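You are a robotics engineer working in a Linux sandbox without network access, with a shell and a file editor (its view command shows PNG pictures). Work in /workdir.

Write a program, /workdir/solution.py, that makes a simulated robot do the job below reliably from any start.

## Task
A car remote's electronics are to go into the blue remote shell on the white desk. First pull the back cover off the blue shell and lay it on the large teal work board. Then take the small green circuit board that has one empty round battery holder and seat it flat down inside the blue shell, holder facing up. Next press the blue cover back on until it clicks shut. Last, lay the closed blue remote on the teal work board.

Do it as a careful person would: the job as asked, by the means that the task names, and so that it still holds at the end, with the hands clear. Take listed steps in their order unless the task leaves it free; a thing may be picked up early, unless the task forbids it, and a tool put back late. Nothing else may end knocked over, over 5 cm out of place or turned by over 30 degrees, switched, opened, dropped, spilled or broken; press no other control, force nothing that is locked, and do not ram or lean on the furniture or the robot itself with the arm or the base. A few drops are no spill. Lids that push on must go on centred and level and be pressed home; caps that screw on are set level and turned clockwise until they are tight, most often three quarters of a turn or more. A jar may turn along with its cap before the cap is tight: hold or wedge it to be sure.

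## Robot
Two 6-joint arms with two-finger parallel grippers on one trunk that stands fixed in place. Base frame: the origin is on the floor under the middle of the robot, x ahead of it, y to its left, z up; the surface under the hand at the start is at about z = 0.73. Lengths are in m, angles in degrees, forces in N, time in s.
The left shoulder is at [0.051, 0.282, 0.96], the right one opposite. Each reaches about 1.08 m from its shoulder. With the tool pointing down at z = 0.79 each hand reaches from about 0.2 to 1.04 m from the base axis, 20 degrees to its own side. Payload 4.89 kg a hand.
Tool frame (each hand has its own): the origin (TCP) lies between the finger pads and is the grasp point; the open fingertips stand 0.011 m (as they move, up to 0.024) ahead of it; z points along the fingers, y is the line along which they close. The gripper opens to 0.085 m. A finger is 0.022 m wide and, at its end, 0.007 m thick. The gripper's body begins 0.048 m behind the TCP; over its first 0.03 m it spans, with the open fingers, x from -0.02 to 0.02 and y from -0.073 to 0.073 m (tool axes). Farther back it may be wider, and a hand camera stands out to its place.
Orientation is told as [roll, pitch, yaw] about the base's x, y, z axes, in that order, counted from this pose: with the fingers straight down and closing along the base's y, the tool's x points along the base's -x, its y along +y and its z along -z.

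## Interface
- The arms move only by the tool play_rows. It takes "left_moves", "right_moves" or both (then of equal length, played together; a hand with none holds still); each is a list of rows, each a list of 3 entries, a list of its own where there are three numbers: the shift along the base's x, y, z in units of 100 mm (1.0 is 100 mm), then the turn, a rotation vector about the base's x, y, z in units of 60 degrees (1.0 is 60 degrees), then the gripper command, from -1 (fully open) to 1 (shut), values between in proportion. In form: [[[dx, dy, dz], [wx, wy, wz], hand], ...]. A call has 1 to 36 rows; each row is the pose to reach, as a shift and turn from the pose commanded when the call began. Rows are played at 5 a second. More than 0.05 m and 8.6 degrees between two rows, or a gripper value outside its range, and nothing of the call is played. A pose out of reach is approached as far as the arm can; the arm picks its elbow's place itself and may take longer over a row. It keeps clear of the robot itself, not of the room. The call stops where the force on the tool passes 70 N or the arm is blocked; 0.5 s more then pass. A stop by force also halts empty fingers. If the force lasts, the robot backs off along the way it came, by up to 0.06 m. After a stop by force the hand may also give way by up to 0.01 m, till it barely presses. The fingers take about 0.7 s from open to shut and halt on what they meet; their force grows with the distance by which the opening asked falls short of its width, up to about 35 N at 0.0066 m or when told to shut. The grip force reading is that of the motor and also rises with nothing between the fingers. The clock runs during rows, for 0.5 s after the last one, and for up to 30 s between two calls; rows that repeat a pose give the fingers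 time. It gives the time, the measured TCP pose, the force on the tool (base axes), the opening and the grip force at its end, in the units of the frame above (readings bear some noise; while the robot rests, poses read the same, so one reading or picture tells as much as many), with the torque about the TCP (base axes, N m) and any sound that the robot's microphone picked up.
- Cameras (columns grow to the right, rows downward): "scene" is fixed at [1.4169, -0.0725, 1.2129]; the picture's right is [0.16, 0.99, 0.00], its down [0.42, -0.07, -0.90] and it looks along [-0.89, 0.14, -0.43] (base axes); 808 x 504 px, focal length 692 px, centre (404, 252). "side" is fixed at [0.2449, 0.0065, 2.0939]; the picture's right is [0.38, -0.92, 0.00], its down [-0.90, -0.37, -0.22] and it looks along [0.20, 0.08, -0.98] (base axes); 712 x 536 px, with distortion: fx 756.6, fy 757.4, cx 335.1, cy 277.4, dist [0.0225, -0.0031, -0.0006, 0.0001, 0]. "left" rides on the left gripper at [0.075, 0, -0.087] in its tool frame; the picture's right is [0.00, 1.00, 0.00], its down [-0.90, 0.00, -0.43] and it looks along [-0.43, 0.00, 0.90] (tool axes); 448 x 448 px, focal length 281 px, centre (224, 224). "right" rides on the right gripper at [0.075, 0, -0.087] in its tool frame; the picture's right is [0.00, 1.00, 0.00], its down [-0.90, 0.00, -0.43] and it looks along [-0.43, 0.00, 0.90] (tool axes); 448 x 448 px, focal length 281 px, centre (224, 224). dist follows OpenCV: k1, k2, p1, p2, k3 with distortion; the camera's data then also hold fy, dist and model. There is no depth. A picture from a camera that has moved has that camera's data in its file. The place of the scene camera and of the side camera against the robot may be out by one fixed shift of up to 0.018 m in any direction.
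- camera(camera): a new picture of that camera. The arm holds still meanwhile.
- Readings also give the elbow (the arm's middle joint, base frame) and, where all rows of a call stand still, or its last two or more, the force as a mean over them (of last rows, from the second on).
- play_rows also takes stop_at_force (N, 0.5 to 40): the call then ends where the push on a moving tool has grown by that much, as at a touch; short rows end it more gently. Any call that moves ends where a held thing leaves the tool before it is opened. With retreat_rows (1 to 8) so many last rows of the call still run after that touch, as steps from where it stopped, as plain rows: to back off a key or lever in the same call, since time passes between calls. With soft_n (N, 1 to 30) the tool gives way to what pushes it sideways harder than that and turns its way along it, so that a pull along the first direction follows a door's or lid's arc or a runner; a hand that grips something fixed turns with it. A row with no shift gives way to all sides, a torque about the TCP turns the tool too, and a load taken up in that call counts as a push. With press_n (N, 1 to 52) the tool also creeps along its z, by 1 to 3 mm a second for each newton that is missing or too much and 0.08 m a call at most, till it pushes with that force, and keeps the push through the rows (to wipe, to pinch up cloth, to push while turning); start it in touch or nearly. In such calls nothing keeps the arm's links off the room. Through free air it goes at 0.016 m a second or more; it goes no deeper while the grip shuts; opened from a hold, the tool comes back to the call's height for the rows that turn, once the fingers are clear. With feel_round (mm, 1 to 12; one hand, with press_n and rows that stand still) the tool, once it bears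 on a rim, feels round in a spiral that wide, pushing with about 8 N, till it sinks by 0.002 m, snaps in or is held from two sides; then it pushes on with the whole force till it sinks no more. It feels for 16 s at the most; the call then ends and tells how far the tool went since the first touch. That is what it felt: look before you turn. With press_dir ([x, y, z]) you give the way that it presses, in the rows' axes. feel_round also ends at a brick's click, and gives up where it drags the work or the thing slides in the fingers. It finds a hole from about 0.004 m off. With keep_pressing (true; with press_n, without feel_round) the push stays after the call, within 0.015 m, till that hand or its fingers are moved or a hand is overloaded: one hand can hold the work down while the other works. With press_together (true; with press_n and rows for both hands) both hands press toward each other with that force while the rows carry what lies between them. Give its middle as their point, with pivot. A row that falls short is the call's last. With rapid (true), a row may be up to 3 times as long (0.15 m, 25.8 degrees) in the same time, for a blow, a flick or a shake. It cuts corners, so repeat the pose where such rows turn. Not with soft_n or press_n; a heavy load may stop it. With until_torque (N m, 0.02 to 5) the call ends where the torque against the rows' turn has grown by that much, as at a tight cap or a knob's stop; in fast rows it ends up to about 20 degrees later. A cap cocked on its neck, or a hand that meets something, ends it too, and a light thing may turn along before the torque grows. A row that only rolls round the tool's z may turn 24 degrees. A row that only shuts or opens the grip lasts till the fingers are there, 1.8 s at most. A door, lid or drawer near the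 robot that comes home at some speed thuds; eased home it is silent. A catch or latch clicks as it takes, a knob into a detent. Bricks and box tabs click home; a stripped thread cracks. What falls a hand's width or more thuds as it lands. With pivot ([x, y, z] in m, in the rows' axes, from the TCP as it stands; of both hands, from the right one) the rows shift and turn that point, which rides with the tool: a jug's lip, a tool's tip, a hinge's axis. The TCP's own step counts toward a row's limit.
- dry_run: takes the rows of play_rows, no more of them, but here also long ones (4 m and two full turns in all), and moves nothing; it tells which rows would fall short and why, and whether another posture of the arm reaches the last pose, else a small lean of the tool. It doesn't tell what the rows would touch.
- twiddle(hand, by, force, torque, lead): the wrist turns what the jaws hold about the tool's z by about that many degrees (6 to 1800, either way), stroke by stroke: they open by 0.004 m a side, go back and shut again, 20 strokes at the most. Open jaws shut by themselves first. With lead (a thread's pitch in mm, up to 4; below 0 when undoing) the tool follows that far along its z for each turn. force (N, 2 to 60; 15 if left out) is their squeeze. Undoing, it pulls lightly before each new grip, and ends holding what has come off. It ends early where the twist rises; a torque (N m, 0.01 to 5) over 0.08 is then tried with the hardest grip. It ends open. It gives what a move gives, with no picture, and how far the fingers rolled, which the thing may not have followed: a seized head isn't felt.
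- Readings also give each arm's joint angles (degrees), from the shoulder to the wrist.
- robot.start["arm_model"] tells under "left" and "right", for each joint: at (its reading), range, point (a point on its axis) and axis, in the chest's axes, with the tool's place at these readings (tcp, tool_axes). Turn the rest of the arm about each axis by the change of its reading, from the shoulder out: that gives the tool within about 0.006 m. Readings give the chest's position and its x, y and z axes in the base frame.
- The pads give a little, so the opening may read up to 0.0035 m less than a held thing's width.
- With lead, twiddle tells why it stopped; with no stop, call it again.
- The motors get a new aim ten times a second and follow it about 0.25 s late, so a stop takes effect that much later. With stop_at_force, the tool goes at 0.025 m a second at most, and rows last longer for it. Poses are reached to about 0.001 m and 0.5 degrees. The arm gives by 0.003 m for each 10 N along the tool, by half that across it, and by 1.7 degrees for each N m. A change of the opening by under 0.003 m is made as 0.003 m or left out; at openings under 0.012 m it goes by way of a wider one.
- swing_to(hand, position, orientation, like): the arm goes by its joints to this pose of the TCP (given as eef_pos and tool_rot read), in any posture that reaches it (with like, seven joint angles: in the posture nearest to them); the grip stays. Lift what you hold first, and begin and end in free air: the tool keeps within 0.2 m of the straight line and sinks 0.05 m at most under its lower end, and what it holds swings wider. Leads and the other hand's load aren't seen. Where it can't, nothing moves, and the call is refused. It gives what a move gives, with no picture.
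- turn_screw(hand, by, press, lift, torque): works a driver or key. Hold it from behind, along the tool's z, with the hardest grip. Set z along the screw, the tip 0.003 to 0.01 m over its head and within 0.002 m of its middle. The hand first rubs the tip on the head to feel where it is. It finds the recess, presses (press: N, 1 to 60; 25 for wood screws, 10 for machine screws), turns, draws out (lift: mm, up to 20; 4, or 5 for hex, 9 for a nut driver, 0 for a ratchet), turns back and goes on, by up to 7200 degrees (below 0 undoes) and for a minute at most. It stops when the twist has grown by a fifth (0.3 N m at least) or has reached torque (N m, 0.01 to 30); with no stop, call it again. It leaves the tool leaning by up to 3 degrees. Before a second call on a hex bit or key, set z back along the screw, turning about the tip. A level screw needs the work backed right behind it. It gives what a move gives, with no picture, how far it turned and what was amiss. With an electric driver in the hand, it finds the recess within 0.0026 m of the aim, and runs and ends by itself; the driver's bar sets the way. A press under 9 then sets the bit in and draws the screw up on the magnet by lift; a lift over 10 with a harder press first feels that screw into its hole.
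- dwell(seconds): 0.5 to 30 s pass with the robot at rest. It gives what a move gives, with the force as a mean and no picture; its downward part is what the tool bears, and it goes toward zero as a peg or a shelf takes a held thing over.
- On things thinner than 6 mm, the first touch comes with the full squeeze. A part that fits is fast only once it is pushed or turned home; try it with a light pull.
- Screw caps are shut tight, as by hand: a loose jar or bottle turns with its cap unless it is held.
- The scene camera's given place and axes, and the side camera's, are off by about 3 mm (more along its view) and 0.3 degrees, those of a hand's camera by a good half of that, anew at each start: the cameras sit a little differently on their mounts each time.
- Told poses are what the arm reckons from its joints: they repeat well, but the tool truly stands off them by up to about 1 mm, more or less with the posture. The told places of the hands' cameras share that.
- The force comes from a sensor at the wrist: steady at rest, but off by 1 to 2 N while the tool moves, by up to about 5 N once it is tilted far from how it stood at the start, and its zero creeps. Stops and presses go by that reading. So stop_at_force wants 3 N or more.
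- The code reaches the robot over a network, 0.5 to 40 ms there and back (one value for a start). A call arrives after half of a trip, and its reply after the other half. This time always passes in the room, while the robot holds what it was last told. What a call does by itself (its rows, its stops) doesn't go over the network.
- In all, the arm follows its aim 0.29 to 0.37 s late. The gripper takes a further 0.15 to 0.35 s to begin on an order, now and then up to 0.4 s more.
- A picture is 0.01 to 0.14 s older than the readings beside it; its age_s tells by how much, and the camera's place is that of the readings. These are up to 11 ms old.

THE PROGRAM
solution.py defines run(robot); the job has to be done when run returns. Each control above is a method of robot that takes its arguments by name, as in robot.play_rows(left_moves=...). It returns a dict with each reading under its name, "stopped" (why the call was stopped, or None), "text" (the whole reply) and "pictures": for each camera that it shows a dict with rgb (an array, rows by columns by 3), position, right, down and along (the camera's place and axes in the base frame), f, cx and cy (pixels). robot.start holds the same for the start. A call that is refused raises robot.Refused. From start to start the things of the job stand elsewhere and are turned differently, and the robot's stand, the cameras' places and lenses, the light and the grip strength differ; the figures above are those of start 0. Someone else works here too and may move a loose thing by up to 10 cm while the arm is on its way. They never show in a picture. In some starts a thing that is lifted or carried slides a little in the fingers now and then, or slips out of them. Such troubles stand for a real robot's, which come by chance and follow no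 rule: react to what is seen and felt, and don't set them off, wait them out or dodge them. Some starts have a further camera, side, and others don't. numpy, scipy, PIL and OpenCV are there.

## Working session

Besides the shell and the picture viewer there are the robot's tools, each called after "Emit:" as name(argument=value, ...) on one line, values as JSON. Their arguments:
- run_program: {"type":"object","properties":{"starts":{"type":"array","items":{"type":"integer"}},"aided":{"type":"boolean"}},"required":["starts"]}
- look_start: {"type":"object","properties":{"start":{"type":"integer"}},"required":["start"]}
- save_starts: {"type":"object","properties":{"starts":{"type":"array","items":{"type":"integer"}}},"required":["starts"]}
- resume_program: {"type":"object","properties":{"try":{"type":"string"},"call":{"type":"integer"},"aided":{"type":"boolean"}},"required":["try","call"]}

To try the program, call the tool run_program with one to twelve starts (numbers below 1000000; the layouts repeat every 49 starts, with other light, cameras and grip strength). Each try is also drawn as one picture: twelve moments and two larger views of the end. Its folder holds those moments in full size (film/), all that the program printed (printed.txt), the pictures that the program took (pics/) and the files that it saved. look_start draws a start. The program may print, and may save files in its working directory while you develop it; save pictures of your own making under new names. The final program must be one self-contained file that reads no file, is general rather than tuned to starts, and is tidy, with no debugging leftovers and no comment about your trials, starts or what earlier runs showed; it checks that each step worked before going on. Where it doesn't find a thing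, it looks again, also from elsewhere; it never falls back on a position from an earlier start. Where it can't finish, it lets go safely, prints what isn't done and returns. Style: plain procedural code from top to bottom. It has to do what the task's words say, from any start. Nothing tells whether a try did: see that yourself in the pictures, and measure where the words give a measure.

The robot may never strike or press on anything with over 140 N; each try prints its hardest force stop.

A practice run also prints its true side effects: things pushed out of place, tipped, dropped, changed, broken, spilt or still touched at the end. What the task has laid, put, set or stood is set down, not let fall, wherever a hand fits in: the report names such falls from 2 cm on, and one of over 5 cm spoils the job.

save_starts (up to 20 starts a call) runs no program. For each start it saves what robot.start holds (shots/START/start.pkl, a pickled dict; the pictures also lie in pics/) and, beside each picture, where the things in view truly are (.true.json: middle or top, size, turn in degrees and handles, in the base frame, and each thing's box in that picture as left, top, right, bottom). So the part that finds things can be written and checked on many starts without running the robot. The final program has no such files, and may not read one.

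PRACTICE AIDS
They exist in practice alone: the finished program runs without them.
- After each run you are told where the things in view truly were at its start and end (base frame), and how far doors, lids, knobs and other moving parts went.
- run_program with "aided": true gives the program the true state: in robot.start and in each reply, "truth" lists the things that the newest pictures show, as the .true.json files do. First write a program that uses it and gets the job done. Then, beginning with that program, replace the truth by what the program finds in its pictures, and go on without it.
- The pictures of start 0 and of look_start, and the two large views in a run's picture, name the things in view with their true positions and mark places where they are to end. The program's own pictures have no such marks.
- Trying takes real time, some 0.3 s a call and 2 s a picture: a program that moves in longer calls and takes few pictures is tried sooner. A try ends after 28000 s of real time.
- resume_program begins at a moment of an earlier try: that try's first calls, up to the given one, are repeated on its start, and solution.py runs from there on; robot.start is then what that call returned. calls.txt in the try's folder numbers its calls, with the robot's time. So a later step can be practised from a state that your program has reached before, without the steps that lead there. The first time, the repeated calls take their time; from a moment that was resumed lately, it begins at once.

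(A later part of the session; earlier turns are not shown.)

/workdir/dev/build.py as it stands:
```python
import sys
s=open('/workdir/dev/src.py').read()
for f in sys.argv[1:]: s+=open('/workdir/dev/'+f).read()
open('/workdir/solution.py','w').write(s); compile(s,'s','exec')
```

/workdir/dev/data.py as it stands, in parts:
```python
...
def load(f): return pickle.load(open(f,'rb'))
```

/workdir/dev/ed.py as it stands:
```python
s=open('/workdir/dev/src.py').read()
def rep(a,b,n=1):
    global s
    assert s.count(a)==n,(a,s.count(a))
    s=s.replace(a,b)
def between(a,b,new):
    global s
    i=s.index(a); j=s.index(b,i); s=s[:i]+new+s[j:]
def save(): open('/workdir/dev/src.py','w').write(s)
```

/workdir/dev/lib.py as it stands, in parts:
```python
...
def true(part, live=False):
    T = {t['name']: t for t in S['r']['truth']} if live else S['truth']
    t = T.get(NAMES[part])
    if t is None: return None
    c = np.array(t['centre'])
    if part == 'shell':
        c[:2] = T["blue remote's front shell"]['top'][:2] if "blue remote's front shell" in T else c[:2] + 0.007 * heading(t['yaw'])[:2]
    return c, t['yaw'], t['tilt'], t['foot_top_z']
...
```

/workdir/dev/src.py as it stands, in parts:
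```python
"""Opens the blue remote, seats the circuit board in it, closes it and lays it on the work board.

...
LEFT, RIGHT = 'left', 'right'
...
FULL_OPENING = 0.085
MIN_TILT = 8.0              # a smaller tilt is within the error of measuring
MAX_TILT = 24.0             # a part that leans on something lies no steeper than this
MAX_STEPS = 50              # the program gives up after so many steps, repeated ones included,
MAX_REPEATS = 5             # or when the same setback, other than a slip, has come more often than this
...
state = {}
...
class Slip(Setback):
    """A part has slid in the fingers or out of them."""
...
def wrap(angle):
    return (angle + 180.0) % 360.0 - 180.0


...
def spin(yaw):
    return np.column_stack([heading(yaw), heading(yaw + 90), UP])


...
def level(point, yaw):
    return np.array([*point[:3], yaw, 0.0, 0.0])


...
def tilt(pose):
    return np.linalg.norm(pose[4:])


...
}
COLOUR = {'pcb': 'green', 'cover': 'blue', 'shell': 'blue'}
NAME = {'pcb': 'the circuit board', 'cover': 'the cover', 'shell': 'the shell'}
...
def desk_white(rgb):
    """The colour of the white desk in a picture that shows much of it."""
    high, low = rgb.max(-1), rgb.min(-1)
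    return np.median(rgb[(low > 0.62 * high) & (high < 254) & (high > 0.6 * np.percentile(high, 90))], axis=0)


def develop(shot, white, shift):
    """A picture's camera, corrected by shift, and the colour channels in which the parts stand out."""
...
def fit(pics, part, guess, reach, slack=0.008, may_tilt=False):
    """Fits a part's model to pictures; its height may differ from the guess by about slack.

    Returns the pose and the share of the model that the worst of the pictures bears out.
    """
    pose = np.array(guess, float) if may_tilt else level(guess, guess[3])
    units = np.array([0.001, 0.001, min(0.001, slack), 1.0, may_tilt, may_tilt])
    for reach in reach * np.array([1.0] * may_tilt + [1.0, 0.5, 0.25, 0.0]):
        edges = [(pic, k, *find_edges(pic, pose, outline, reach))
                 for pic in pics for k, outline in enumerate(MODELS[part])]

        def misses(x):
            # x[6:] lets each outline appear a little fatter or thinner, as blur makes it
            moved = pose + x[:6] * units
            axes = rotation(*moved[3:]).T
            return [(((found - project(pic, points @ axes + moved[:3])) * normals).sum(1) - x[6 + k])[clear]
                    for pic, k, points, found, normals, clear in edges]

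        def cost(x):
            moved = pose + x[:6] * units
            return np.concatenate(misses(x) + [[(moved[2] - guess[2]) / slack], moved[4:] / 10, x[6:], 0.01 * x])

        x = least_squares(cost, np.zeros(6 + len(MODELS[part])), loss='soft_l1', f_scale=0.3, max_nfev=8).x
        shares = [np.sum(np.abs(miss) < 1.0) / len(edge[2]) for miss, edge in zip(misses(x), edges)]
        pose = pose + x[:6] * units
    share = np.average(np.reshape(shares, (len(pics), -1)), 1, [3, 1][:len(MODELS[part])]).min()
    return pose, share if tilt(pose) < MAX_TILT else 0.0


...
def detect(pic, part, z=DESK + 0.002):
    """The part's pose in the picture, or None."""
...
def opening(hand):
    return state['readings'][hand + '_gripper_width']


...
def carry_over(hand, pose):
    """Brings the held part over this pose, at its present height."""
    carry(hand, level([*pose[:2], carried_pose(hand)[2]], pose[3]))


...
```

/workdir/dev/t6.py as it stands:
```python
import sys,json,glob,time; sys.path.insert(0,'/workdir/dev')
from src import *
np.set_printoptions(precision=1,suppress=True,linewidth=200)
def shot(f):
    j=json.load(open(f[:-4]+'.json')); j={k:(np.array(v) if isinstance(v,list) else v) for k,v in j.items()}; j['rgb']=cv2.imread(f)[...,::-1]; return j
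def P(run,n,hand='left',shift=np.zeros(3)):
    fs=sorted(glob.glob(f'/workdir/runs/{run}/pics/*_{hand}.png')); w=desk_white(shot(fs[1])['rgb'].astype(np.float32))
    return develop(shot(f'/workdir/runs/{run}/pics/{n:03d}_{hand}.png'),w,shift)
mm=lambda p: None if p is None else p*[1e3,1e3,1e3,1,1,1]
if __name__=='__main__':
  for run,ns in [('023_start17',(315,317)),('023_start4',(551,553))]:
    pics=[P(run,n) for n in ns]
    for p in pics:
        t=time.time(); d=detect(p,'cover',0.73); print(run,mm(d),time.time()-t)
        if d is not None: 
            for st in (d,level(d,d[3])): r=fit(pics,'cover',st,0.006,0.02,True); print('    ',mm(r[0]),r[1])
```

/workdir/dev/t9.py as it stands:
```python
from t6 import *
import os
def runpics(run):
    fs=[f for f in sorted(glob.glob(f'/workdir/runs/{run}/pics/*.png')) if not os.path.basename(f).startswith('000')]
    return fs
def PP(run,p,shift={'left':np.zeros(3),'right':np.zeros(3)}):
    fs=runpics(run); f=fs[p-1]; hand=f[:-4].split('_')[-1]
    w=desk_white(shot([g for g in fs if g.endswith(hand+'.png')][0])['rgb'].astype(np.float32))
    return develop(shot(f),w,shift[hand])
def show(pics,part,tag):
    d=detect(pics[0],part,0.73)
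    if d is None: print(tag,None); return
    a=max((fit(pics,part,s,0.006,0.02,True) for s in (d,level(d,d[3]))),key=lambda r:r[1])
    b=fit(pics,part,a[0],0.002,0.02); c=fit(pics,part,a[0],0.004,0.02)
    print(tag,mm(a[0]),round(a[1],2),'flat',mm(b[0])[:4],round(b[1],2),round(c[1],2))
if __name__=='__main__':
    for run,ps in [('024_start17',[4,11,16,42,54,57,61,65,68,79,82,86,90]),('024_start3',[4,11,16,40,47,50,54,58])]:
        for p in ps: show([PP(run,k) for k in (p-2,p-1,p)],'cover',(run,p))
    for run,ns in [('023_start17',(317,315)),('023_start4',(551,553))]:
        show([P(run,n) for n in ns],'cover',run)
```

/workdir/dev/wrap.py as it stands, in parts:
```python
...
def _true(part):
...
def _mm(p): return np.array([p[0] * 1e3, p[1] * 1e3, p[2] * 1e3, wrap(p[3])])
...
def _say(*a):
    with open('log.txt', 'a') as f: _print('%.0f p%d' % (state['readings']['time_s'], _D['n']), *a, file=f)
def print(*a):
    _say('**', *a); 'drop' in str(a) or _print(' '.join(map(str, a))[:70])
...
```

```bash
cd /workdir/runs/031_start145; python3 - <<'E'
from PIL import Image, ImageDraw
fs=['236','243','245','247','250','252','254','256']
W=Image.new('RGB',(448*4,448*2))
for i,f in enumerate(fs):
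    im=Image.open(f'pics/{f}_left.png').convert('RGB'); ImageDraw.Draw(im).text((4,4),f,fill='yellow'); W.paste(im,(448*(i%4),448*(i//4)))
W.save('/workdir/dev/m145.png')
E
ls film
```

```text
00_0s.png
01_24s.png
02_46s.png
03_77s.png
04_103s.png
05_130s.png
06_162s.png
07_209s.png
08_260s.png
09_339s.png
10_421s.png
11_516s.png
```

View /workdir/dev/m145.png

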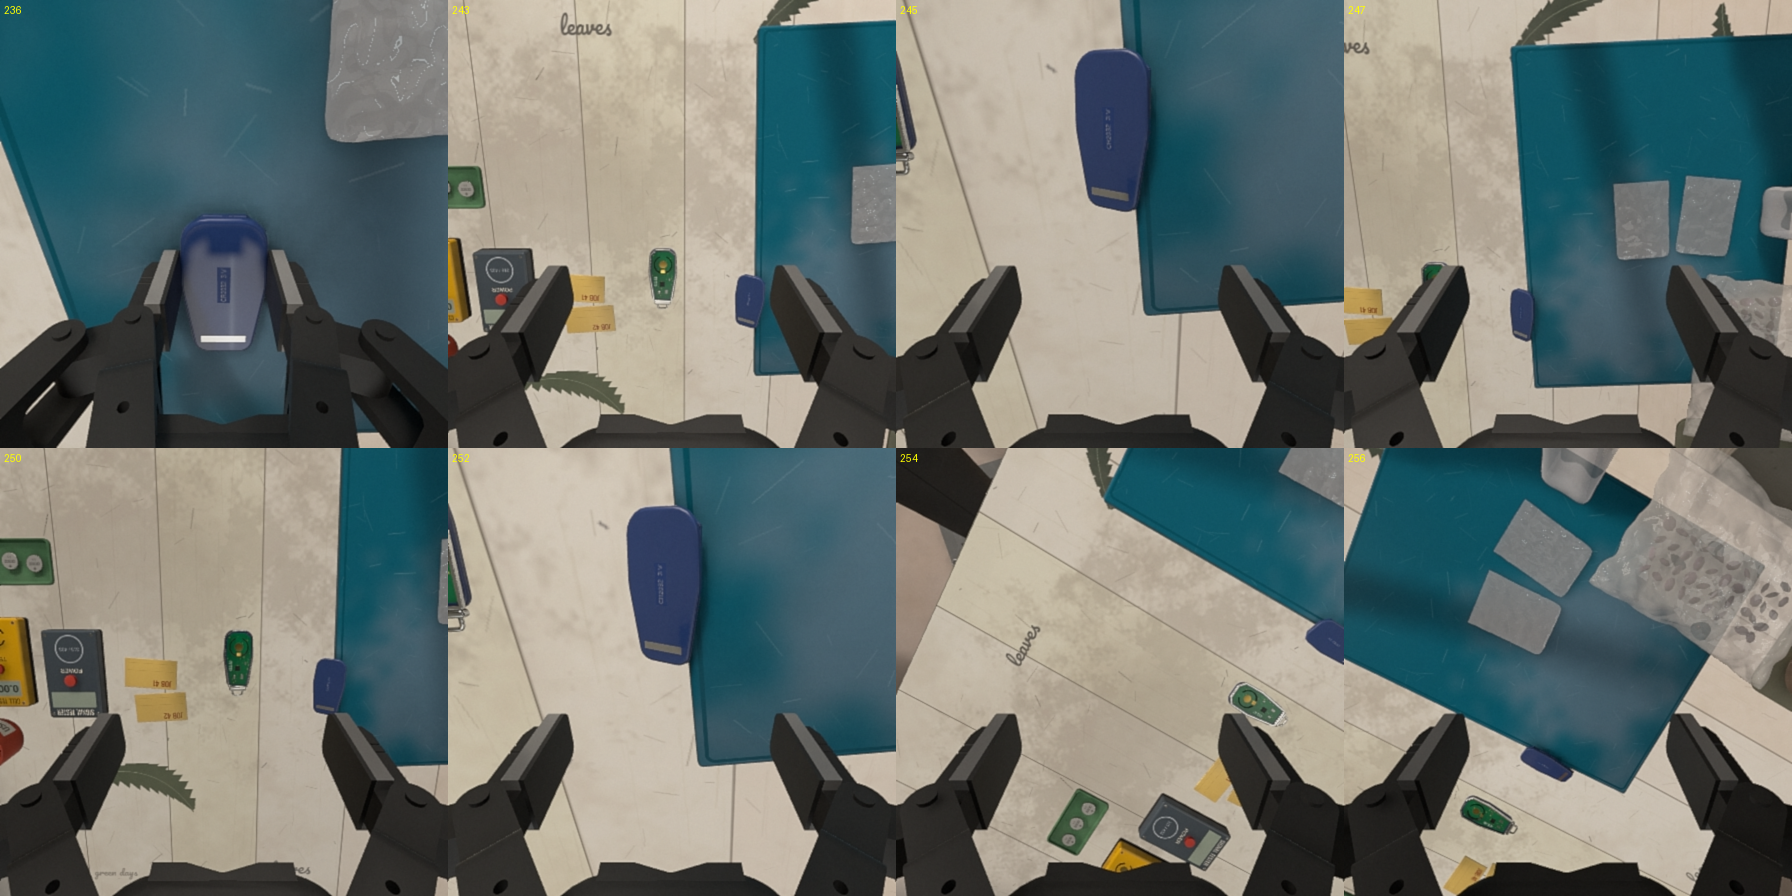

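```bash
cd /workdir/dev; cat t15.py | head -60; cat /workdir/runs/031_start145/pics/245_left.json
```

```text
from t9 import *
for run in sys.argv[1:]:
    fs=runpics(run); J=[json.load(open(f[:-4]+'.json')) for f in fs]; line=run[4:]+':'
    for i in range(len(fs)-2):
        if not all(f.endswith('left.png') for f in fs[i:i+3]): continue
        a,b,c=[np.array(j['position']) for j in J[i:i+3]]
        if not(0.035<np.linalg.norm(a-b)<0.066 and 0.074<np.linalg.norm(b-c)<0.082 and a[2]<0.91): continue
        pics=[PP(run,k+1) for k in (i,i+1,i+2)]; d=detect(pics[0],'cover',0.73)
        if d is None: continue
        t=max((fit(pics,'cover',s,0.006,0.02,True) for s in (d,level(d,d[3]))),key=lambda r:r[1]); f=fit(pics,'cover',t[0],0.002,0.02)
        if tilt(t[0])>3.5 or t[1]-f[1]>0.1 or f[1]<0.65: line+=' p%d(t%.1f %.2f %.2f)'%(i+3,tilt(t[0]),t[1],f[1])
        else: line+='.'
    print(line,flush=True)
{"position": [0.724, 0.0609, 0.8872], "right": [0.0518, 0.9987, 0.0019], "down": [0.9019, -0.0475, 0.4293], "along": [0.4289, -0.0205, -0.9031], "f": 281.2, "cx": 224.0, "cy": 224.0, "age_s": 0.047}
```

```bash
cd /workdir/dev; cat t9.py | head -40; cat > t16.py <<'E'
from t9 import *
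import src
run='031_start145'
from PIL import Image
def P(n):
    f=f'/workdir/runs/{run}/pics/{n:03d}_left.png'; j=json.load(open(f[:-4]+'.json'))
    j={k:(np.array(v) if isinstance(v,list) else v) for k,v in j.items()}; j['rgb']=np.array(Image.open(f).convert('RGB'))
    w=desk_white(np.array(Image.open(f'/workdir/runs/{run}/pics/003_left.png').convert('RGB')).astype(np.float32))
    return develop(j,w,np.zeros(3))
np.set_printoptions(precision=3,suppress=True,linewidth=200)
if __name__=='__main__':
  for mt in (24,45):
    src.MAX_TILT=mt
    for n in (243,245,247,250,252):
        print(mt,n,src.detect(P(n),'cover'))
  src.MAX_TILT=60
  for r in (-30,-15,0,15,30):
    print(r,src.fit([P(245),P(252)],'cover',np.array([0.745,0.04,0.728,180,0,r]),0.006,0.02,True))
E
OMP_NUM_THREADS=1 python3 t16.py
```

```text
from t6 import *
import os
def runpics(run):
    fs=[f for f in sorted(glob.glob(f'/workdir/runs/{run}/pics/*.png')) if not os.path.basename(f).startswith('000')]
    return fs
def PP(run,p,shift={'left':np.zeros(3),'right':np.zeros(3)}):
    fs=runpics(run); f=fs[p-1]; hand=f[:-4].split('_')[-1]
    w=desk_white(shot([g for g in fs if g.endswith(hand+'.png')][0])['rgb'].astype(np.float32))
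    return develop(shot(f),w,shift[hand])
def show(pics,part,tag):
    d=detect(pics[0],part,0.73)
    if d is None: print(tag,None); return
    a=max((fit(pics,part,s,0.006,0.02,True) for s in (d,level(d,d[3]))),key=lambda r:r[1])
    b=fit(pics,part,a[0],0.002,0.02); c=fit(pics,part,a[0],0.004,0.02)
    print(tag,mm(a[0]),round(a[1],2),'flat',mm(b[0])[:4],round(b[1],2),round(c[1],2))
if __name__=='__main__':
    for run,ps in [('024_start17',[4,11,16,42,54,57,61,65,68,79,82,86,90]),('024_start3',[4,11,16,40,47,50,54,58])]:
        for p in ps: show([PP(run,k) for k in (p-2,p-1,p)],'cover',(run,p))
    for run,ns in [('023_start17',(317,315)),('023_start4',(551,553))]:
        show([P(run,n) for n in ns],'cover',run)
24 243 [  0.748   0.06    0.725 176.749   0.      0.   ]
24 245 None
24 247 None
24 250 [  0.746   0.059   0.728 176.451   0.      0.   ]
24 252 None
45 243 [  0.746   0.064   0.731 176.996  -2.053 -27.403]
45 245 [  0.745   0.062   0.733 177.209  -1.141 -27.522]
45 247 [  0.75    0.062   0.724 177.883   0.189 -29.37 ]
45 250 [  0.746   0.059   0.728 176.451   0.      0.   ]
45 252 [  0.745   0.062   0.733 176.912  -2.143 -26.52 ]
-30 (array([  0.738,   0.044,   0.729, 173.391,   0.548, -32.162]), np.float64(0.046087533156498675))
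-15 (array([  0.745,   0.043,   0.723, 175.733,  -5.827, -35.577]), np.float64(0.07095490716180372))
0 (array([  0.745,   0.062,   0.733, 176.962,  -1.914, -26.731]), np.float64(0.9310344827586207))
15 (array([  0.745,   0.062,   0.733, 176.86 ,  -2.033, -26.398]), np.float64(0.8448275862068966))
30 (array([  0.745,   0.059,   0.731, 176.596,   0.328, -15.951]), np.float64(0.4277188328912467))
```

```bash
cd /workdir/dev; for f in t6 t10 t11 t12 t13 t14; do echo "== $f"; cat $f.py; done; nproc; ls /workdir/runs | sed 's/_start.*//' | sort | uniq -c | tail -12
```

```text
== t6
import sys,json,glob,time; sys.path.insert(0,'/workdir/dev')
from src import *
np.set_printoptions(precision=1,suppress=True,linewidth=200)
def shot(f):
    j=json.load(open(f[:-4]+'.json')); j={k:(np.array(v) if isinstance(v,list) else v) for k,v in j.items()}; j['rgb']=cv2.imread(f)[...,::-1]; return j
def P(run,n,hand='left',shift=np.zeros(3)):
    fs=sorted(glob.glob(f'/workdir/runs/{run}/pics/*_{hand}.png')); w=desk_white(shot(fs[1])['rgb'].astype(np.float32))
    return develop(shot(f'/workdir/runs/{run}/pics/{n:03d}_{hand}.png'),w,shift)
mm=lambda p: None if p is None else p*[1e3,1e3,1e3,1,1,1]
if __name__=='__main__':
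  for run,ns in [('023_start17',(315,317)),('023_start4',(551,553))]:
    pics=[P(run,n) for n in ns]
    for p in pics:
        t=time.time(); d=detect(p,'cover',0.73); print(run,mm(d),time.time()-t)
        if d is not None: 
            for st in (d,level(d,d[3])): r=fit(pics,'cover',st,0.006,0.02,True); print('    ',mm(r[0]),r[1])
== t10
from t9 import *
run='027_start71'
def W(n,h):
    fs=runpics(run); w=desk_white(shot([g for g in fs if g.endswith(h+'.png')][0])['rgb'].astype(np.float32))
    return develop(shot(f'/workdir/runs/{run}/pics/{n:03d}_{h}.png'),w,np.zeros(3))
for h,ns in [('right',(181,184,186)),('left',(210,212)),('left',(294,296)),('right',(313,315,318)),('left',(341,343)),('right',(360,363,365)),('left',(388,390))]:
    pics=[W(n,h) for n in ns]; d=detect(pics[-1] if h=='left' else pics[0],'pcb',0.736)
    a=fit(pics,'pcb',d,0.004,0.02,True); pcb,s=fit(pics,'pcb',d,0.004,0.02)
    shell, share = fit(pics, 'shell', raised(pcb, -SHELL_FLOOR), 0.002, slack=0.001)
    cavity = MODELS['shell'][0]['corners'].astype(np.float32) * 1000
    corners = (to_base(pcb, np.pad(MODELS['pcb'][0]['corners'], ((0, 0), (0, 1)))) - shell[:3]) @ spin(shell[3])
    overhang = -min(cv2.pointPolygonTest(cavity, (x, y), True) for x, y, _ in corners * 1000)
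    print(h,ns,mm(a[0]),round(a[1],2),'flat',mm(pcb)[:4],round(s,2),'shell',round(share,2),mm(pcb-shell)[:4],'over %.2f'%overhang)
== t11
from t10 import *
print()
for n in (207,216,218,220,222,224):
    p=W(n,'left'); tcp=p['origin']+spin(p['yaw'])@[0.075,0,-0.087]
    g=level([tcp[0]+0.0,tcp[1],tcp[2]-0.0223-0.0102],p['yaw']+180); g[:3]-=spin(g[3])@[0.01,0,0]
    r=fit([p],'cover',g,0.003,0.00001); r2=fit([p],'cover',g,0.003,0.02,True)
    print(n,mm(g)[:4],mm(r[0])[:4],round(r[1],2),mm(r2[0]),round(r2[1],2))
for ns in [(191,194,196),(229,231,234),(238,240,242),(246,248,251)]: show([W(n,'left') for n in ns],'cover',ns)
== t12
from t9 import *
import pickle
def nominal(p,part):
    tcp=p['origin']+spin(p['yaw'])@[0.075,0,-0.087]; G=GRASPS[part]
    g=level([tcp[0],tcp[1],tcp[2]-tip_length(G['width'])-G['tips']],p['yaw']+G['turn']); g[:3]-=spin(g[3])@[G['x'],0,0]; return g
def fingers_shut(f,part):
    im=cv2.imread(f).astype(float).mean(2); 
    cols=(slice(160,172),slice(276,288)) if part=='cover' else (slice(176,186),slice(262,272))
    return all(np.median(im[275:320,c])<95 for c in cols)
out={}
for run in sys.argv[1:]:
    fs=runpics(run); W={}
    for f in fs:
        h=f[:-4].split('_')[-1]
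        if h not in W: W[h]=desk_white(shot(f)['rgb'].astype(np.float32))
        part='cover' if h=='left' else 'pcb'
        s=shot(f)
        if s['position'][2]>0.895: continue
        p=develop(s,W[h],np.zeros(3)); g=nominal(p,part)
        if g[2]>0.765 or not fingers_shut(f,part): continue
        best=max((fit([p],part,g+[0,0,0,t,0,0],0.004,0.02,True) for t in ((0,) if part=='cover' else (0,-12,12))),key=lambda r:r[1])
        if best[1]<0.5: continue
        out.setdefault(run,[]).append((os.path.basename(f),part,g,best))
pickle.dump(out,open('/tmp/held_%s.pkl'%sys.argv[1],'wb'))
== t13
from t9 import *
import pickle
M=np.array([[0,1,0],[-0.9026,0,-0.4305],[-0.4305,0,0.9026]])   # camera axes in the tool frame
for f in sorted(glob.glob('/tmp/held_*.pkl')):
  for run,L in pickle.load(open(f,'rb')).items():
    line=run[4:]+':'; ref=None; last=None
    for name,part,g,(pose,share) in L:
        j=json.load(open(f'/workdir/runs/{run}/pics/{name[:-4]}.json')); ax=np.column_stack([j['right'],j['down'],j['along']])
        d=np.append((pose[:3]-j['position'])@ax@M*[1,1,-1]*1e3,wrap(pose[3]-g[3])); n=int(name[:3])
        if ref is None or last[0]!=part or n-last[1]>12: ref=d; line+=' |%s'%(part[0]); prev=d
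        else:
            e=d-ref; line+='(%.1f %.1f %.1f y%.1f)'%(e[0],e[1],e[2],e[3]) if np.abs(d-prev).max()>0.45 else '.'; prev=d
        last=(part,n)
    print(line)
== t14
from t9 import *
import pickle
f=sorted(glob.glob('/tmp/held_*.pkl'))[int(sys.argv[1])]
for run,L in pickle.load(open(f,'rb')).items():
    line=run[4:]+':'; ref=None; last=None; fs=runpics(run); W={}
    for name,part,g,_ in L:
        h=name[4:-4]
        if h not in W: W[h]=desk_white(shot([x for x in fs if x.endswith(h+'.png')][0])['rgb'].astype(np.float32))
        p=develop(shot(f'/workdir/runs/{run}/pics/{name}'),W[h],np.zeros(3)); n=int(name[:3])
        if ref is None or last[0]!=part or n-last[1]>12:
            pose,s=fit([p],part,level(g,_[0][3]),0.003,0.00001); ref=((pose[:3]-p['origin'])@p['axes'],pose[3]-p['yaw']); line+=' |%s%.2f'%(part[0],s); prev=np.zeros(3)
        else:
            guess=level(p['origin']+p['axes']@ref[0],p['yaw']+ref[1]); pose,s=fit([p],part,guess,0.003,0.00001)
            d=np.append(((pose-guess)[:3]@spin(pose[3]))[:2]*1e3,pose[3]-guess[3])
            line+='(%.1f %.1f y%.1f)'%tuple(d) if np.abs(d).max()>0.4 else '.'
        last=(part,n)
    print(line)
2
      1 020
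      1 021
      6 022
      4 023
      2 024
      4 025
      8 026
     10 027
      1 028
     10 029
      6 030
     12 031
```

```bash
cd /workdir/dev; cp src.py src_v4.py; cat > t17.py <<'E'
from t9 import *
import src,random
src.MAX_TILT=90
_fit=src.fit; log=[]
def fit(pics,part,*a,**k):
    pose,share=_fit(pics,part,*a,**k)
    if tilt(pose)>=24:
        if share>0.6: log.append((part,pose,share))
        share=0.0
    return pose,share
src.fit=fit
random.seed(int(sys.argv[1]))
runs=[os.path.basename(r) for r in glob.glob('/workdir/runs/0[23]*_start*') if os.path.basename(r)[:3] in ('025','030','031','023','024') and 'start145' not in r]
t0=time.time(); n=0
while time.time()-t0<480:
    run=random.choice(runs); fs=runpics(run); k=random.randrange(len(fs))+1; p=PP(run,k)
    for part in ('cover','shell','pcb'):
        log.clear(); d=src.detect(p,part); n+=1
        L=[l for l in log if abs(l[1][2]-0.732)<0.035]
        if L:
            b=max(L,key=lambda l:l[2]); print(run,os.path.basename(fs[k-1]),part,'det',mm(d),'| steep',b[0],mm(b[1]),round(b[2],2),flush=True)
print(n)
E
(OMP_NUM_THREADS=1 python3 t17.py 1 > /tmp/a1 &  OMP_NUM_THREADS=1 python3 t17.py 2 > /tmp/a2; wait); tail -qn1 /tmp/a1 /tmp/a2; cat /tmp/a1 /tmp/a2 | grep steep | awk '{print $NF, $0}' | sort -rn | cut -d' ' -f2- | sed 's/  */ /g' | head -50; cat /tmp/a1 /tmp/a2 | grep -c steep
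```

```text
633
639
023_start17 128_left.png shell det [ 599.5 -158.2 730.7 164. 0. 0. ] | steep shell [ 565.9 -161.9 732.4 169.5 35.5 17.5] 0.99
023_start17 317_left.png shell det [ 599.5 -157.7 728.3 163.6 0. 0. ] | steep shell [ 565.6 -156.5 744.6 525.1 32.1 3.1] 0.88
031_start121 013_left.png shell det None | steep shell [526.7 -43.8 732.5 189.4 25.7 25.8] 0.82
030_start44 056_left.png shell det None | steep shell [567.5 -97.2 731.5 160.3 -17.4 26.1] 0.79
030_start44 056_left.png shell det None | steep shell [567.5 -97.2 731.5 160.3 -17.4 26.1] 0.79
025_start4 348_left.png shell det None | steep shell [ 464.4 -127.8 731.9 187.7 16.1 22. ] 0.78
031_start117 209_left.png shell det None | steep shell [574.3 -40.1 731. 171.4 -24.5 14.3] 0.77
030_start42 300_left.png shell det [703.1 -15.7 735. 184.3 0. 0. ] | steep shell [705. -2.8 733.5 184.9 8. -40.3] 0.77
031_start122 003_left.png shell det None | steep shell [648.8 -89.4 732.2 171.3 -49.7 -2.8] 0.76
031_start122 003_left.png shell det None | steep shell [648.8 -89.4 732.2 171.3 -49.7 -2.8] 0.76
025_start8 003_left.png shell det None | steep shell [571.7 -88.1 732.8 179.8 -31.4 1.2] 0.74
023_start17 128_left.png cover det [ 569.7 -158.3 729.8 161.8 5.9 -9.2] | steep cover [ 568. -162.1 728. 531.9 36.5 13.2] 0.72
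031_start144 003_left.png shell det None | steep shell [ 596.1 -141. 732.1 157.2 -58.1 27.4] 0.71
031_start125 121_left.png shell det None | steep shell [675.4 68.7 735. 353.9 -8.9 26.2] 0.71
031_start123 013_left.png shell det [576. -79.6 755.7 7.1 0. 0. ] | steep shell [569.4 -95.2 732.2 351. 21.4 -18.8] 0.69
025_start8 205_left.png shell det None | steep shell [578.5 -93.4 731.7 510.9 -35.7 31.2] 0.68
023_start17 108_left.png shell det [ 599.8 -158.1 727.9 163.7 0. 0. ] | steep shell [ 565.7 -156.8 745.2 527.1 30.4 4. ] 0.66
031_start144 183_left.png shell det None | steep shell [ 631.6 -155.5 746.3 374.9 33.6 2.3] 0.64
023_start17 035_left.png shell det None | steep shell [ 651.6 -126.3 750. 297.6 33.7 -2.8] 0.64
031_start120 183_left.png shell det None | steep shell [ 627.8 -145.5 743.6 5.1 36.7 3.1] 0.62
030_start43 346_left.png shell det None | steep shell [617.8 -58.7 731.8 334.6 32.3 -2. ] 0.62
025_start8 111_right.png cover det [581.6 -93.1 725.6 178.7 6.2 5.5] | steep cover [582.9 -99.6 736.3 169.7 11.5 23.6] 0.62
024_start3 013_left.png shell det None | steep shell [611.9 -42.3 731. 512.9 -32.5 21.9] 0.62
023_start17 317_left.png cover det [ 568.8 -158.1 726.3 161.2 4.3 -5.5] | steep cover [ 563.7 -158.5 721.5 524.3 27.7 2.4] 0.62
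031_start125 023_left.png shell det None | steep shell [624.1 -86.9 747.9 185.7 -25.3 -8.4] 0.61
030_start44 309_left.png shell det None | steep shell [742.2 -84.8 742.7 337.7 30.5 -0.4] 0.61
030_start44 049_left.png shell det None | steep shell [569.2 -90.2 745.6 181.2 -25.1 -2.1] 0.61
030_start41 181_right.png shell det [579.2 -90.5 732.3 179.1 0.2 -0.4] | steep shell [579. -91.2 734.8 183.4 7.2 -42.6] 0.61
030_start41 044_left.png shell det None | steep shell [ 607.1 -126.2 752.8 297.5 34. -3. ] 0.61
025_start8 155_left.png shell det None | steep shell [748.8 187.1 763.9 1.9 31.3 2.2] 0.61
025_start8 155_left.png shell det None | steep shell [748.8 187.1 763.9 1.9 31.3 2.2] 0.61
025_start7 221_left.png shell det None | steep shell [ 608.9 -129.2 725.1 300.9 31.8 -1.5] 0.61
32
```

```bash
cd /workdir/dev; python3 - <<'E'
exec(open('ed.py').read())
rep("MAX_TILT = 24.0             # a part that leans on something lies no steeper than this\n","")
rep("COLOUR = {'pcb'","STEEPEST = {'pcb': 24.0, 'cover': 42.0, 'shell': 24.0}  # of a fallen part; the cover may lean on the work board\nCOLOUR = {'pcb'")
rep("tilt(pose) < MAX_TILT","tilt(pose) < STEEPEST[part]")
save()
import json,glob
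f=sorted(glob.glob('/workdir/shots/0/pics/*scene.true.json')+glob.glob('/workdir/shots/0/*scene*true.json'))[0]
T=json.load(open(f)); T=T if isinstance(T,list) else T.get('things',T)
print([t for t in T if t['name']=='work board'])
E
```

```text
[{'name': 'work board', 'centre': [0.619, 0.252, 0.736], 'size': [0.46, 0.35, 0.012], 'yaw': -112.0, 'tilt': 0, 'foot_top_z': [0.73, 0.742], 'box': [347, 239, 743, 408]}]
```

```bash
cd /workdir/dev; cat > edge.py <<'E'

# ======== drops on the edge of the work board, for testing the recovery
_real_pick = pick
_E = {'bare': 0, 'closed': 0, 'rng': None}
def pick(part, pose, twist=0.0):
    _real_pick(part, pose, twist)
    kind = 'bare' if state['open'] else 'closed'
    if part != 'cover' or not state['seated'] or _E[kind] >= 2: return
    _E[kind] += 1
    if _E['rng'] is None: _E['rng'] = np.random.default_rng(int(abs(state['readings']['left_eef_pos'][0]) * 1e4))
    rng = _E['rng']
    b = [t for t in state['robot'].start['truth'] if t['name'] == 'work board'][0]
    c, A, half = np.array(b['centre']), spin(b['yaw']), np.array(b['size']) / 2
    best = None
    for k in (0, 1):
        for s in (-1, 1):
            q = (np.array([0.63, -0.03, 0.736]) - c) @ A
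            q = np.clip(q, -half + 0.06, half - 0.06); q[k] = s * half[k]
            p = c + A @ q; d = np.linalg.norm(p[:2] - [0.63, -0.03])
            if best is None or d < best[0]: best = d, p, s * A[:, k]
    _, p, n = best
    yaw = np.degrees(np.arctan2(n[1], n[0])) + 90
    yaw = yaw + 180 * (abs(wrap(yaw - 180)) > 90) + rng.uniform(-12, 12)
    off = rng.uniform(0.002, 0.016)
    carry_over(LEFT, level(p + off * n, yaw))
    w = opening(LEFT) + 0.014
    state['readings'] = state['robot'].play_rows(left_moves=[[[0, 0, 0], [0, 0, 0], 1 - 2 * w / FULL_OPENING]] * 5)
    state['readings'] = state['robot'].play_rows(left_moves=[[[0, 0, 0.1], [0, 0, 0], 1 - 2 * w / FULL_OPENING]] * 3)
    state['readings'] = state['robot'].play_rows(left_moves=[[[0, 0, 0], [0, 0, 0], 1.0]] * 5)
    _say('DROP', kind, 'off %.1f' % (off * 1e3), *['%s %s %s' % (p, _mm(_true(p)[0]), _true(p)[1]) for p in ['cover'] if _true(p)])
    raise Slip('drop %s' % kind)
E
python3 build.py wrap.py edge.py
```

```text
(no output)
```

Emit:
run_program(starts=[47,27,19,22], aided=true)

```text
start 47: the program ran to its end; ended at 576 s after 396 calls; force stops 0; side effects: none; picture: runs/032_start47/film.png
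truly, at the start (base frame, m): new remote shell middle [0.637, -0.09, 0.735], turned -180.0 degrees; work board middle [0.63, 0.235, 0.736], turned -178.0 degrees; grey remote's circuit board middle [0.56, -0.149, 0.732], turned 17.0 degrees; blue remote's front shell top [0.63, -0.09, 0.736], turned -180.0 degrees; signal tester button middle [0.736, -0.275, 0.755], slid to -0.0 (shut 0.0, open 0.002); signal tester middle [0.73, -0.275, 0.741], turned -90.0 degrees; cell tester button middle [0.721, -0.365, 0.755], slid to -0.0 (shut 0.0, open 0.002); cell tester middle [0.715, -0.365, 0.742], turned -90.0 degrees; coin cell middle [0.592, -0.315, 0.736], turned -90.0 degrees; coin cell middle [0.589, -0.345, 0.736], turned -90.0 degrees; small plastic bag middle [0.613, 0.215, 0.744]; cell tray middle [0.59, -0.345, 0.733], turned 90.0 degrees; plastic job tag middle [0.732, -0.18, 0.731], turned -94.0 degrees; coin cell middle [0.592, -0.375, 0.736], turned -90.0 degrees; small plastic bag middle [0.608, 0.298, 0.744]; plastic job tag middle [0.779, -0.168, 0.731], turned -87.0 degrees
truly, at the end (base frame, m): new remote shell middle [0.739, 0.146, 0.747], turned -180.0 degrees; work board middle [0.63, 0.237, 0.736], turned -178.0 degrees; grey remote's circuit board middle [0.732, 0.146, 0.75], turned 180.0 degrees; blue remote's front shell top [0.732, 0.146, 0.748], turned -180.0 degrees; small plastic bag middle [0.608, 0.3, 0.744]; open plastic bag middle [0.6, 0.421, 0.788]; small plastic bag middle [0.613, 0.216, 0.744]; coin cell middle [0.592, -0.375, 0.736], turned -90.0 degrees; coin cell middle [0.589, -0.345, 0.736], turned -90.0 degrees; cell tray middle [0.59, -0.345, 0.733], turned 90.0 degrees; coin cell middle [0.592, -0.315, 0.736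], turned -90.0 degrees; remote shell middle [0.657, -0.469, 0.741], turned 176.0 degrees; spares box latch middle [0.607, -0.585, 0.757], turned to -0.0 degrees (shut 0.0, open 80.0); remote shell middle [0.657, -0.527, 0.741], turned 1.0 degrees; cell tester button middle [0.721, -0.365, 0.755], slid to -0.0 (shut 0.0, open 0.002); cell tester middle [0.715, -0.365, 0.742], turned -90.0 degrees
truly, parts that move: signal tester button slides from 0 (shut) to 2 (open) mm: -0 at the start, -0 to -0 on the way, -0 at the end; cell tester button slides from 0 (shut) to 2 (open) mm: -0 at the start, -0 to -0 on the way, -0 at the end; spares box latch turns from 0 (shut) to 80 (open) degrees: -0 at the start, -0 to -0 on the way, -0 at the end; grey remote cell clip slides from 0 (shut) to 3 (open) mm: -0 at the start, -0 to -0 on the way, -0 at the end
Setback: the cover slipped out of the fingers
Setback: the fingers had no room beside the cover
The closed remote lies on the work board.

start 27: the program ran to its end; ended at 868 s after 532 calls; force stops 1, the hardest at 70 N; side effects: new shell/cap tipped; picture: runs/032_start27/film.png
truly, at the start (base frame, m): new remote shell middle [0.637, -0.09, 0.735], turned -180.0 degrees; work board middle [0.616, 0.263, 0.736], turned -7.0 degrees; grey remote's circuit board middle [0.572, -0.16, 0.732], turned -166.0 degrees; blue remote's front shell top [0.63, -0.09, 0.736], turned -180.0 degrees; cell tester button middle [0.721, -0.365, 0.755], slid to -0.0 (shut 0.0, open 0.002); cell tester middle [0.715, -0.365, 0.742], turned -90.0 degrees; signal tester button middle [0.736, -0.275, 0.755], slid to -0.0 (shut 0.0, open 0.002); coin cell middle [0.592, -0.375, 0.736], turned -90.0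 degrees; coin cell middle [0.589, -0.345, 0.736], turned -90.0 degrees; signal tester middle [0.73, -0.275, 0.741], turned -90.0 degrees; coin cell middle [0.592, -0.315, 0.736], turned -90.0 degrees; cell tray middle [0.59, -0.345, 0.733], turned 90.0 degrees; remote shell middle [0.657, -0.469, 0.741], turned 176.0 degrees; remote shell middle [0.743, -0.469, 0.741], turned 3.0 degrees; used cell pot middle [0.822, -0.39, 0.753], turned -90.0 degrees; thin coin cell middle [0.822, -0.378, 0.735], turned -90.0 degrees
truly, at the end (base frame, m): new remote shell middle [0.638, -0.09, 0.735], turned 180.0 degrees; work board middle [0.617, 0.265, 0.736], turned -6.0 degrees; grey remote's circuit board middle [0.631, -0.09, 0.738], turned -180.0 degrees; blue remote's front shell top [0.631, -0.09, 0.736], turned 180.0 degrees; open plastic bag middle [0.6, 0.406, 0.789]; small plastic bag middle [0.608, 0.299, 0.744]; small plastic bag middle [0.614, 0.216, 0.744]; coin cell middle [0.592, -0.375, 0.736], turned -90.0 degrees; coin cell middle [0.589, -0.345, 0.736], turned -90.0 degrees; cell tray middle [0.59, -0.345, 0.733], turned 90.0 degrees; coin cell middle [0.592, -0.315, 0.736], turned -90.0 degrees; remote shell middle [0.657, -0.469, 0.741], turned 176.0 degrees; spares box latch middle [0.607, -0.585, 0.757], turned to -0.0 degrees (shut 0.0, open 80.0); remote shell middle [0.657, -0.527, 0.741], turned 1.0 degrees; cell tester button middle [0.721, -0.365, 0.755], slid to -0.0 (shut 0.0, open 0.002); cell tester middle [0.715, -0.365, 0.742], turned -90.0 degrees
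truly, parts that move: cell tester button slides from 0 (shut) to 2 (open) mm: -0 at the start, -0 to -0 on the way, -0 at the end; signal tester button slides from 0 (shut) to 2 (open) mm: -0 at the start, -0 to -0 on the way, -0 at the end; spares box latch turns from 0 (shut) to 80 (open) degrees: -0 at the start, -0 to -0 on the way, -0 at the end; grey remote cell clip slides from 0 (shut) to 3 (open) mm: -0 at the start, -0 to -0 on the way, -0 at the end; spares box lid turns from 0 (shut) to 175 (open) degrees: -0 at the start, -0 to -0 on the way, -0 at the end
Setback: the fingers have no proper hold of the circuit board
Setback: the fingers have no proper hold of the cover
Setback: the fingers had no room beside the cover
Setback: the fingers had no room beside the cover
Setback: the fingers had no room beside the cover
Setback: the fingers had no room beside the cover
Setback: stopped in row 15 (left hand): the force on the tool passed i
Setback: the fingers had no room beside the cover
Setback: the cover is not to be seen
Setback: the cover is not to be seen
Setback: the cover is not to be seen
Setback: the cover is not to be seen
Setback: the cover is not to be seen
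Setback: the cover is not to be seen
Not done: lay the cover on the work board; press the cover on; lay the

start 19: the program ran to its end; ended at 1319 s after 885 calls; force stops 0; side effects: none; picture: runs/032_start19/film.png
truly, at the start (base frame, m): new remote shell middle [0.587, -0.04, 0.735], turned -180.0 degrees; work board middle [0.593, 0.217, 0.736], turned 8.0 degrees; grey remote's circuit board middle [0.551, -0.116, 0.732], turned -50.0 degrees; blue remote's front shell top [0.58, -0.04, 0.736], turned -180.0 degrees; small plastic bag middle [0.563, 0.265, 0.744]; signal tester button middle [0.686, -0.225, 0.755], slid to -0.0 (shut 0.0, open 0.002); small plastic bag middle [0.558, 0.348, 0.744]; bag of spare parts middle [0.75, 0.428, 0.765]; cell tester button middle [0.671, -0.315, 0.755], slid to -0.0 (shut 0.0, open 0.002); signal tester middle [0.68, -0.225, 0.741], turned -90.0 degrees; cell tester middle [0.665, -0.315, 0.742], turned -90.0 degrees; open plastic bag middle [0.55, 0.455, 0.777]; plastic job tag middle [0.682, -0.13, 0.731], turned -94.0 degrees; coin cell middle [0.542, -0.265, 0.736], turned -90.0 degrees; used cell pot middle [0.772, -0.34, 0.753], turned -90.0 degrees; coin cell middle [0.539, -0.295, 0.736], turned -90.0 degrees
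truly, at the end (base frame, m): new remote shell middle [0.636, 0.071, 0.747], turned 178.0 degrees; work board middle [0.593, 0.218, 0.736], turned 8.0 degrees; grey remote's circuit board middle [0.629, 0.071, 0.75], turned 178.0 degrees; blue remote's front shell top [0.629, 0.072, 0.748], turned 178.0 degrees; small plastic bag middle [0.563, 0.265, 0.744]; small plastic bag middle [0.558, 0.348, 0.744]; spares box latch middle [0.557, -0.535, 0.757], turned to -0.0 degrees (shut 0.0, open 80.0); remote shell middle [0.607, -0.419, 0.741], turned 176.0 degrees; coin cell middle [0.542, -0.325, 0.736], turned -90.0 degrees; remote shell middle [0.607, -0.477, 0.741], turned 1.0 degrees; open plastic bag middle [0.55, 0.455, 0.777]; coin cell middle [0.539, -0.295, 0.736], turned -90.0 degrees; cell tray middle [0.54, -0.295, 0.733], turned 90.0 degrees; spares box lid middle [0.65, -0.535, 0.766], turned to -0.0 degrees (shut 0.0, open 175.0); remote shell middle [0.607, -0.535, 0.741], turned -3.0 degrees; remote back cover middle [0.524, 0.112, 0.745], turned -180.0 degrees
truly, parts that move: signal tester button slides from 0 (shut) to 2 (open) mm: -0 at the start, -0 to -0 on the way, -0 at the end; cell tester button slides from 0 (shut) to 2 (open) mm: -0 at the start, -0 to -0 on the way, -0 at the end; spares box latch turns from 0 (shut) to 80 (open) degrees: -0 at the start, -0 to -0 on the way, -0 at the end; spares box lid turns from 0 (shut) to 175 (open) degrees: -0 at the start, -0 to -0 on the way, -0 at the end; grey remote cell clip slides from 0 (shut) to 3 (open) mm: -0 at the start, -0 to -0 on the way, -0 at the end
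Setback: the part does not line up with the shell
Setback: the fingers had no room beside the cover
Setback: the fingers had no room beside the cover
Setback: the fingers have no proper hold of the cover
Setback: the fingers have no proper hold of the cover
Setback: the fingers have no proper hold of the cover
Setback: the fingers have no proper hold of the cover
Setback: the cover is no longer under the fingers
Setback: the fingers had no room beside the cover
Setback: the shell is not as it was left
Setback: the fingers have no proper hold of the circuit board
Setback: the fingers have no proper hold of the circuit board
Setback: the fingers have no proper hold of the circuit board
Setback: the fingers have no proper hold of the circuit board
Setback: the fingers have no proper hold of the circuit board
Setback: the fingers have no proper hold of the circuit board
Not done: seat the circuit board; press the cover on; lay the remote o

start 22: the program ran to its end; ended at 833 s after 554 calls; force stops 0; side effects: none; picture: runs/032_start22/film.png
truly, at the start (base frame, m): new remote shell middle [0.537, -0.09, 0.735], turned -180.0 degrees; work board middle [0.481, 0.223, 0.736], turned 5.0 degrees; grey remote's circuit board middle [0.638, -0.05, 0.732], turned 103.0 degrees; blue remote's front shell top [0.53, -0.09, 0.736], turned -180.0 degrees; bag of spare parts middle [0.702, 0.377, 0.767]; open plastic bag middle [0.5, 0.417, 0.786]; small plastic bag middle [0.508, 0.298, 0.744]; signal tester button middle [0.636, -0.275, 0.755], slid to -0.0 (shut 0.0, open 0.002); signal tester middle [0.63, -0.275, 0.741], turned -90.0 degrees; cell tester button middle [0.621, -0.365, 0.755], slid to -0.0 (shut 0.0, open 0.002); small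 plastic bag middle [0.513, 0.215, 0.744]; cell tester middle [0.615, -0.365, 0.742], turned -90.0 degrees; plastic job tag middle [0.632, -0.18, 0.731], turned -94.0 degrees; plastic job tag middle [0.679, -0.168, 0.731], turned -87.0 degrees; coin cell middle [0.492, -0.315, 0.736], turned -90.0 degrees; tape roll middle [0.892, 0.342, 0.75], turned 90.0 degrees
truly, at the end (base frame, m): new remote shell middle [0.635, 0.047, 0.741], turned -178.0 degrees; work board middle [0.481, 0.223, 0.736], turned 5.0 degrees; grey remote's circuit board middle [0.629, 0.044, 0.744], turned -178.0 degrees; blue remote's front shell top [0.628, 0.046, 0.742], turned -178.0 degrees; small plastic bag middle [0.508, 0.298, 0.744]; open plastic bag middle [0.5, 0.417, 0.786]; small plastic bag middle [0.513, 0.215, 0.744]; coin cell middle [0.492, -0.375, 0.736], turned -90.0 degrees; remote shell middle [0.557, -0.469, 0.741], turned 176.0 degrees; coin cell middle [0.489, -0.345, 0.736], turned -90.0 degrees; cell tray middle [0.49, -0.345, 0.733], turned 90.0 degrees; cell tester button middle [0.621, -0.365, 0.755], slid to -0.0 (shut 0.0, open 0.002); coin cell middle [0.492, -0.315, 0.736], turned -90.0 degrees; remote shell middle [0.557, -0.527, 0.741], turned 1.0 degrees; cell tester middle [0.615, -0.365, 0.742], turned -90.0 degrees; spares box latch middle [0.507, -0.585, 0.757], turned to -0.0 degrees (shut 0.0, open 80.0)
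truly, parts that move: signal tester button slides from 0 (shut) to 2 (open) mm: -0 at the start, -0 to -0 on the way, -0 at the end; cell tester button slides from 0 (shut) to 2 (open) mm: -0 at the start, -0 to -0 on the way, -0 at the end; spares box latch turns from 0 (shut) to 80 (open) degrees: -0 at the start, -0 to -0 on the way, -0 at the end; spares box lid turns from 0 (shut) to 175 (open) degrees: -0 at the start, -0 to -0 on the way, -0 at the end; grey remote cell clip slides from 0 (shut) to 3 (open) mm: -0 at the start, -0 to -0 on the way, -0 at the end
Setback: the fingers had no room beside the cover
Setback: the fingers had no room beside the cover
Setback: the fingers had no room beside the cover
Setback: the fingers had no room beside the cover
Setback: the fingers had no room beside the cover
Setback: the fingers have no proper hold of the cover
Setback: the fingers had no room beside the cover
Not done: lay the remote on the work board
```

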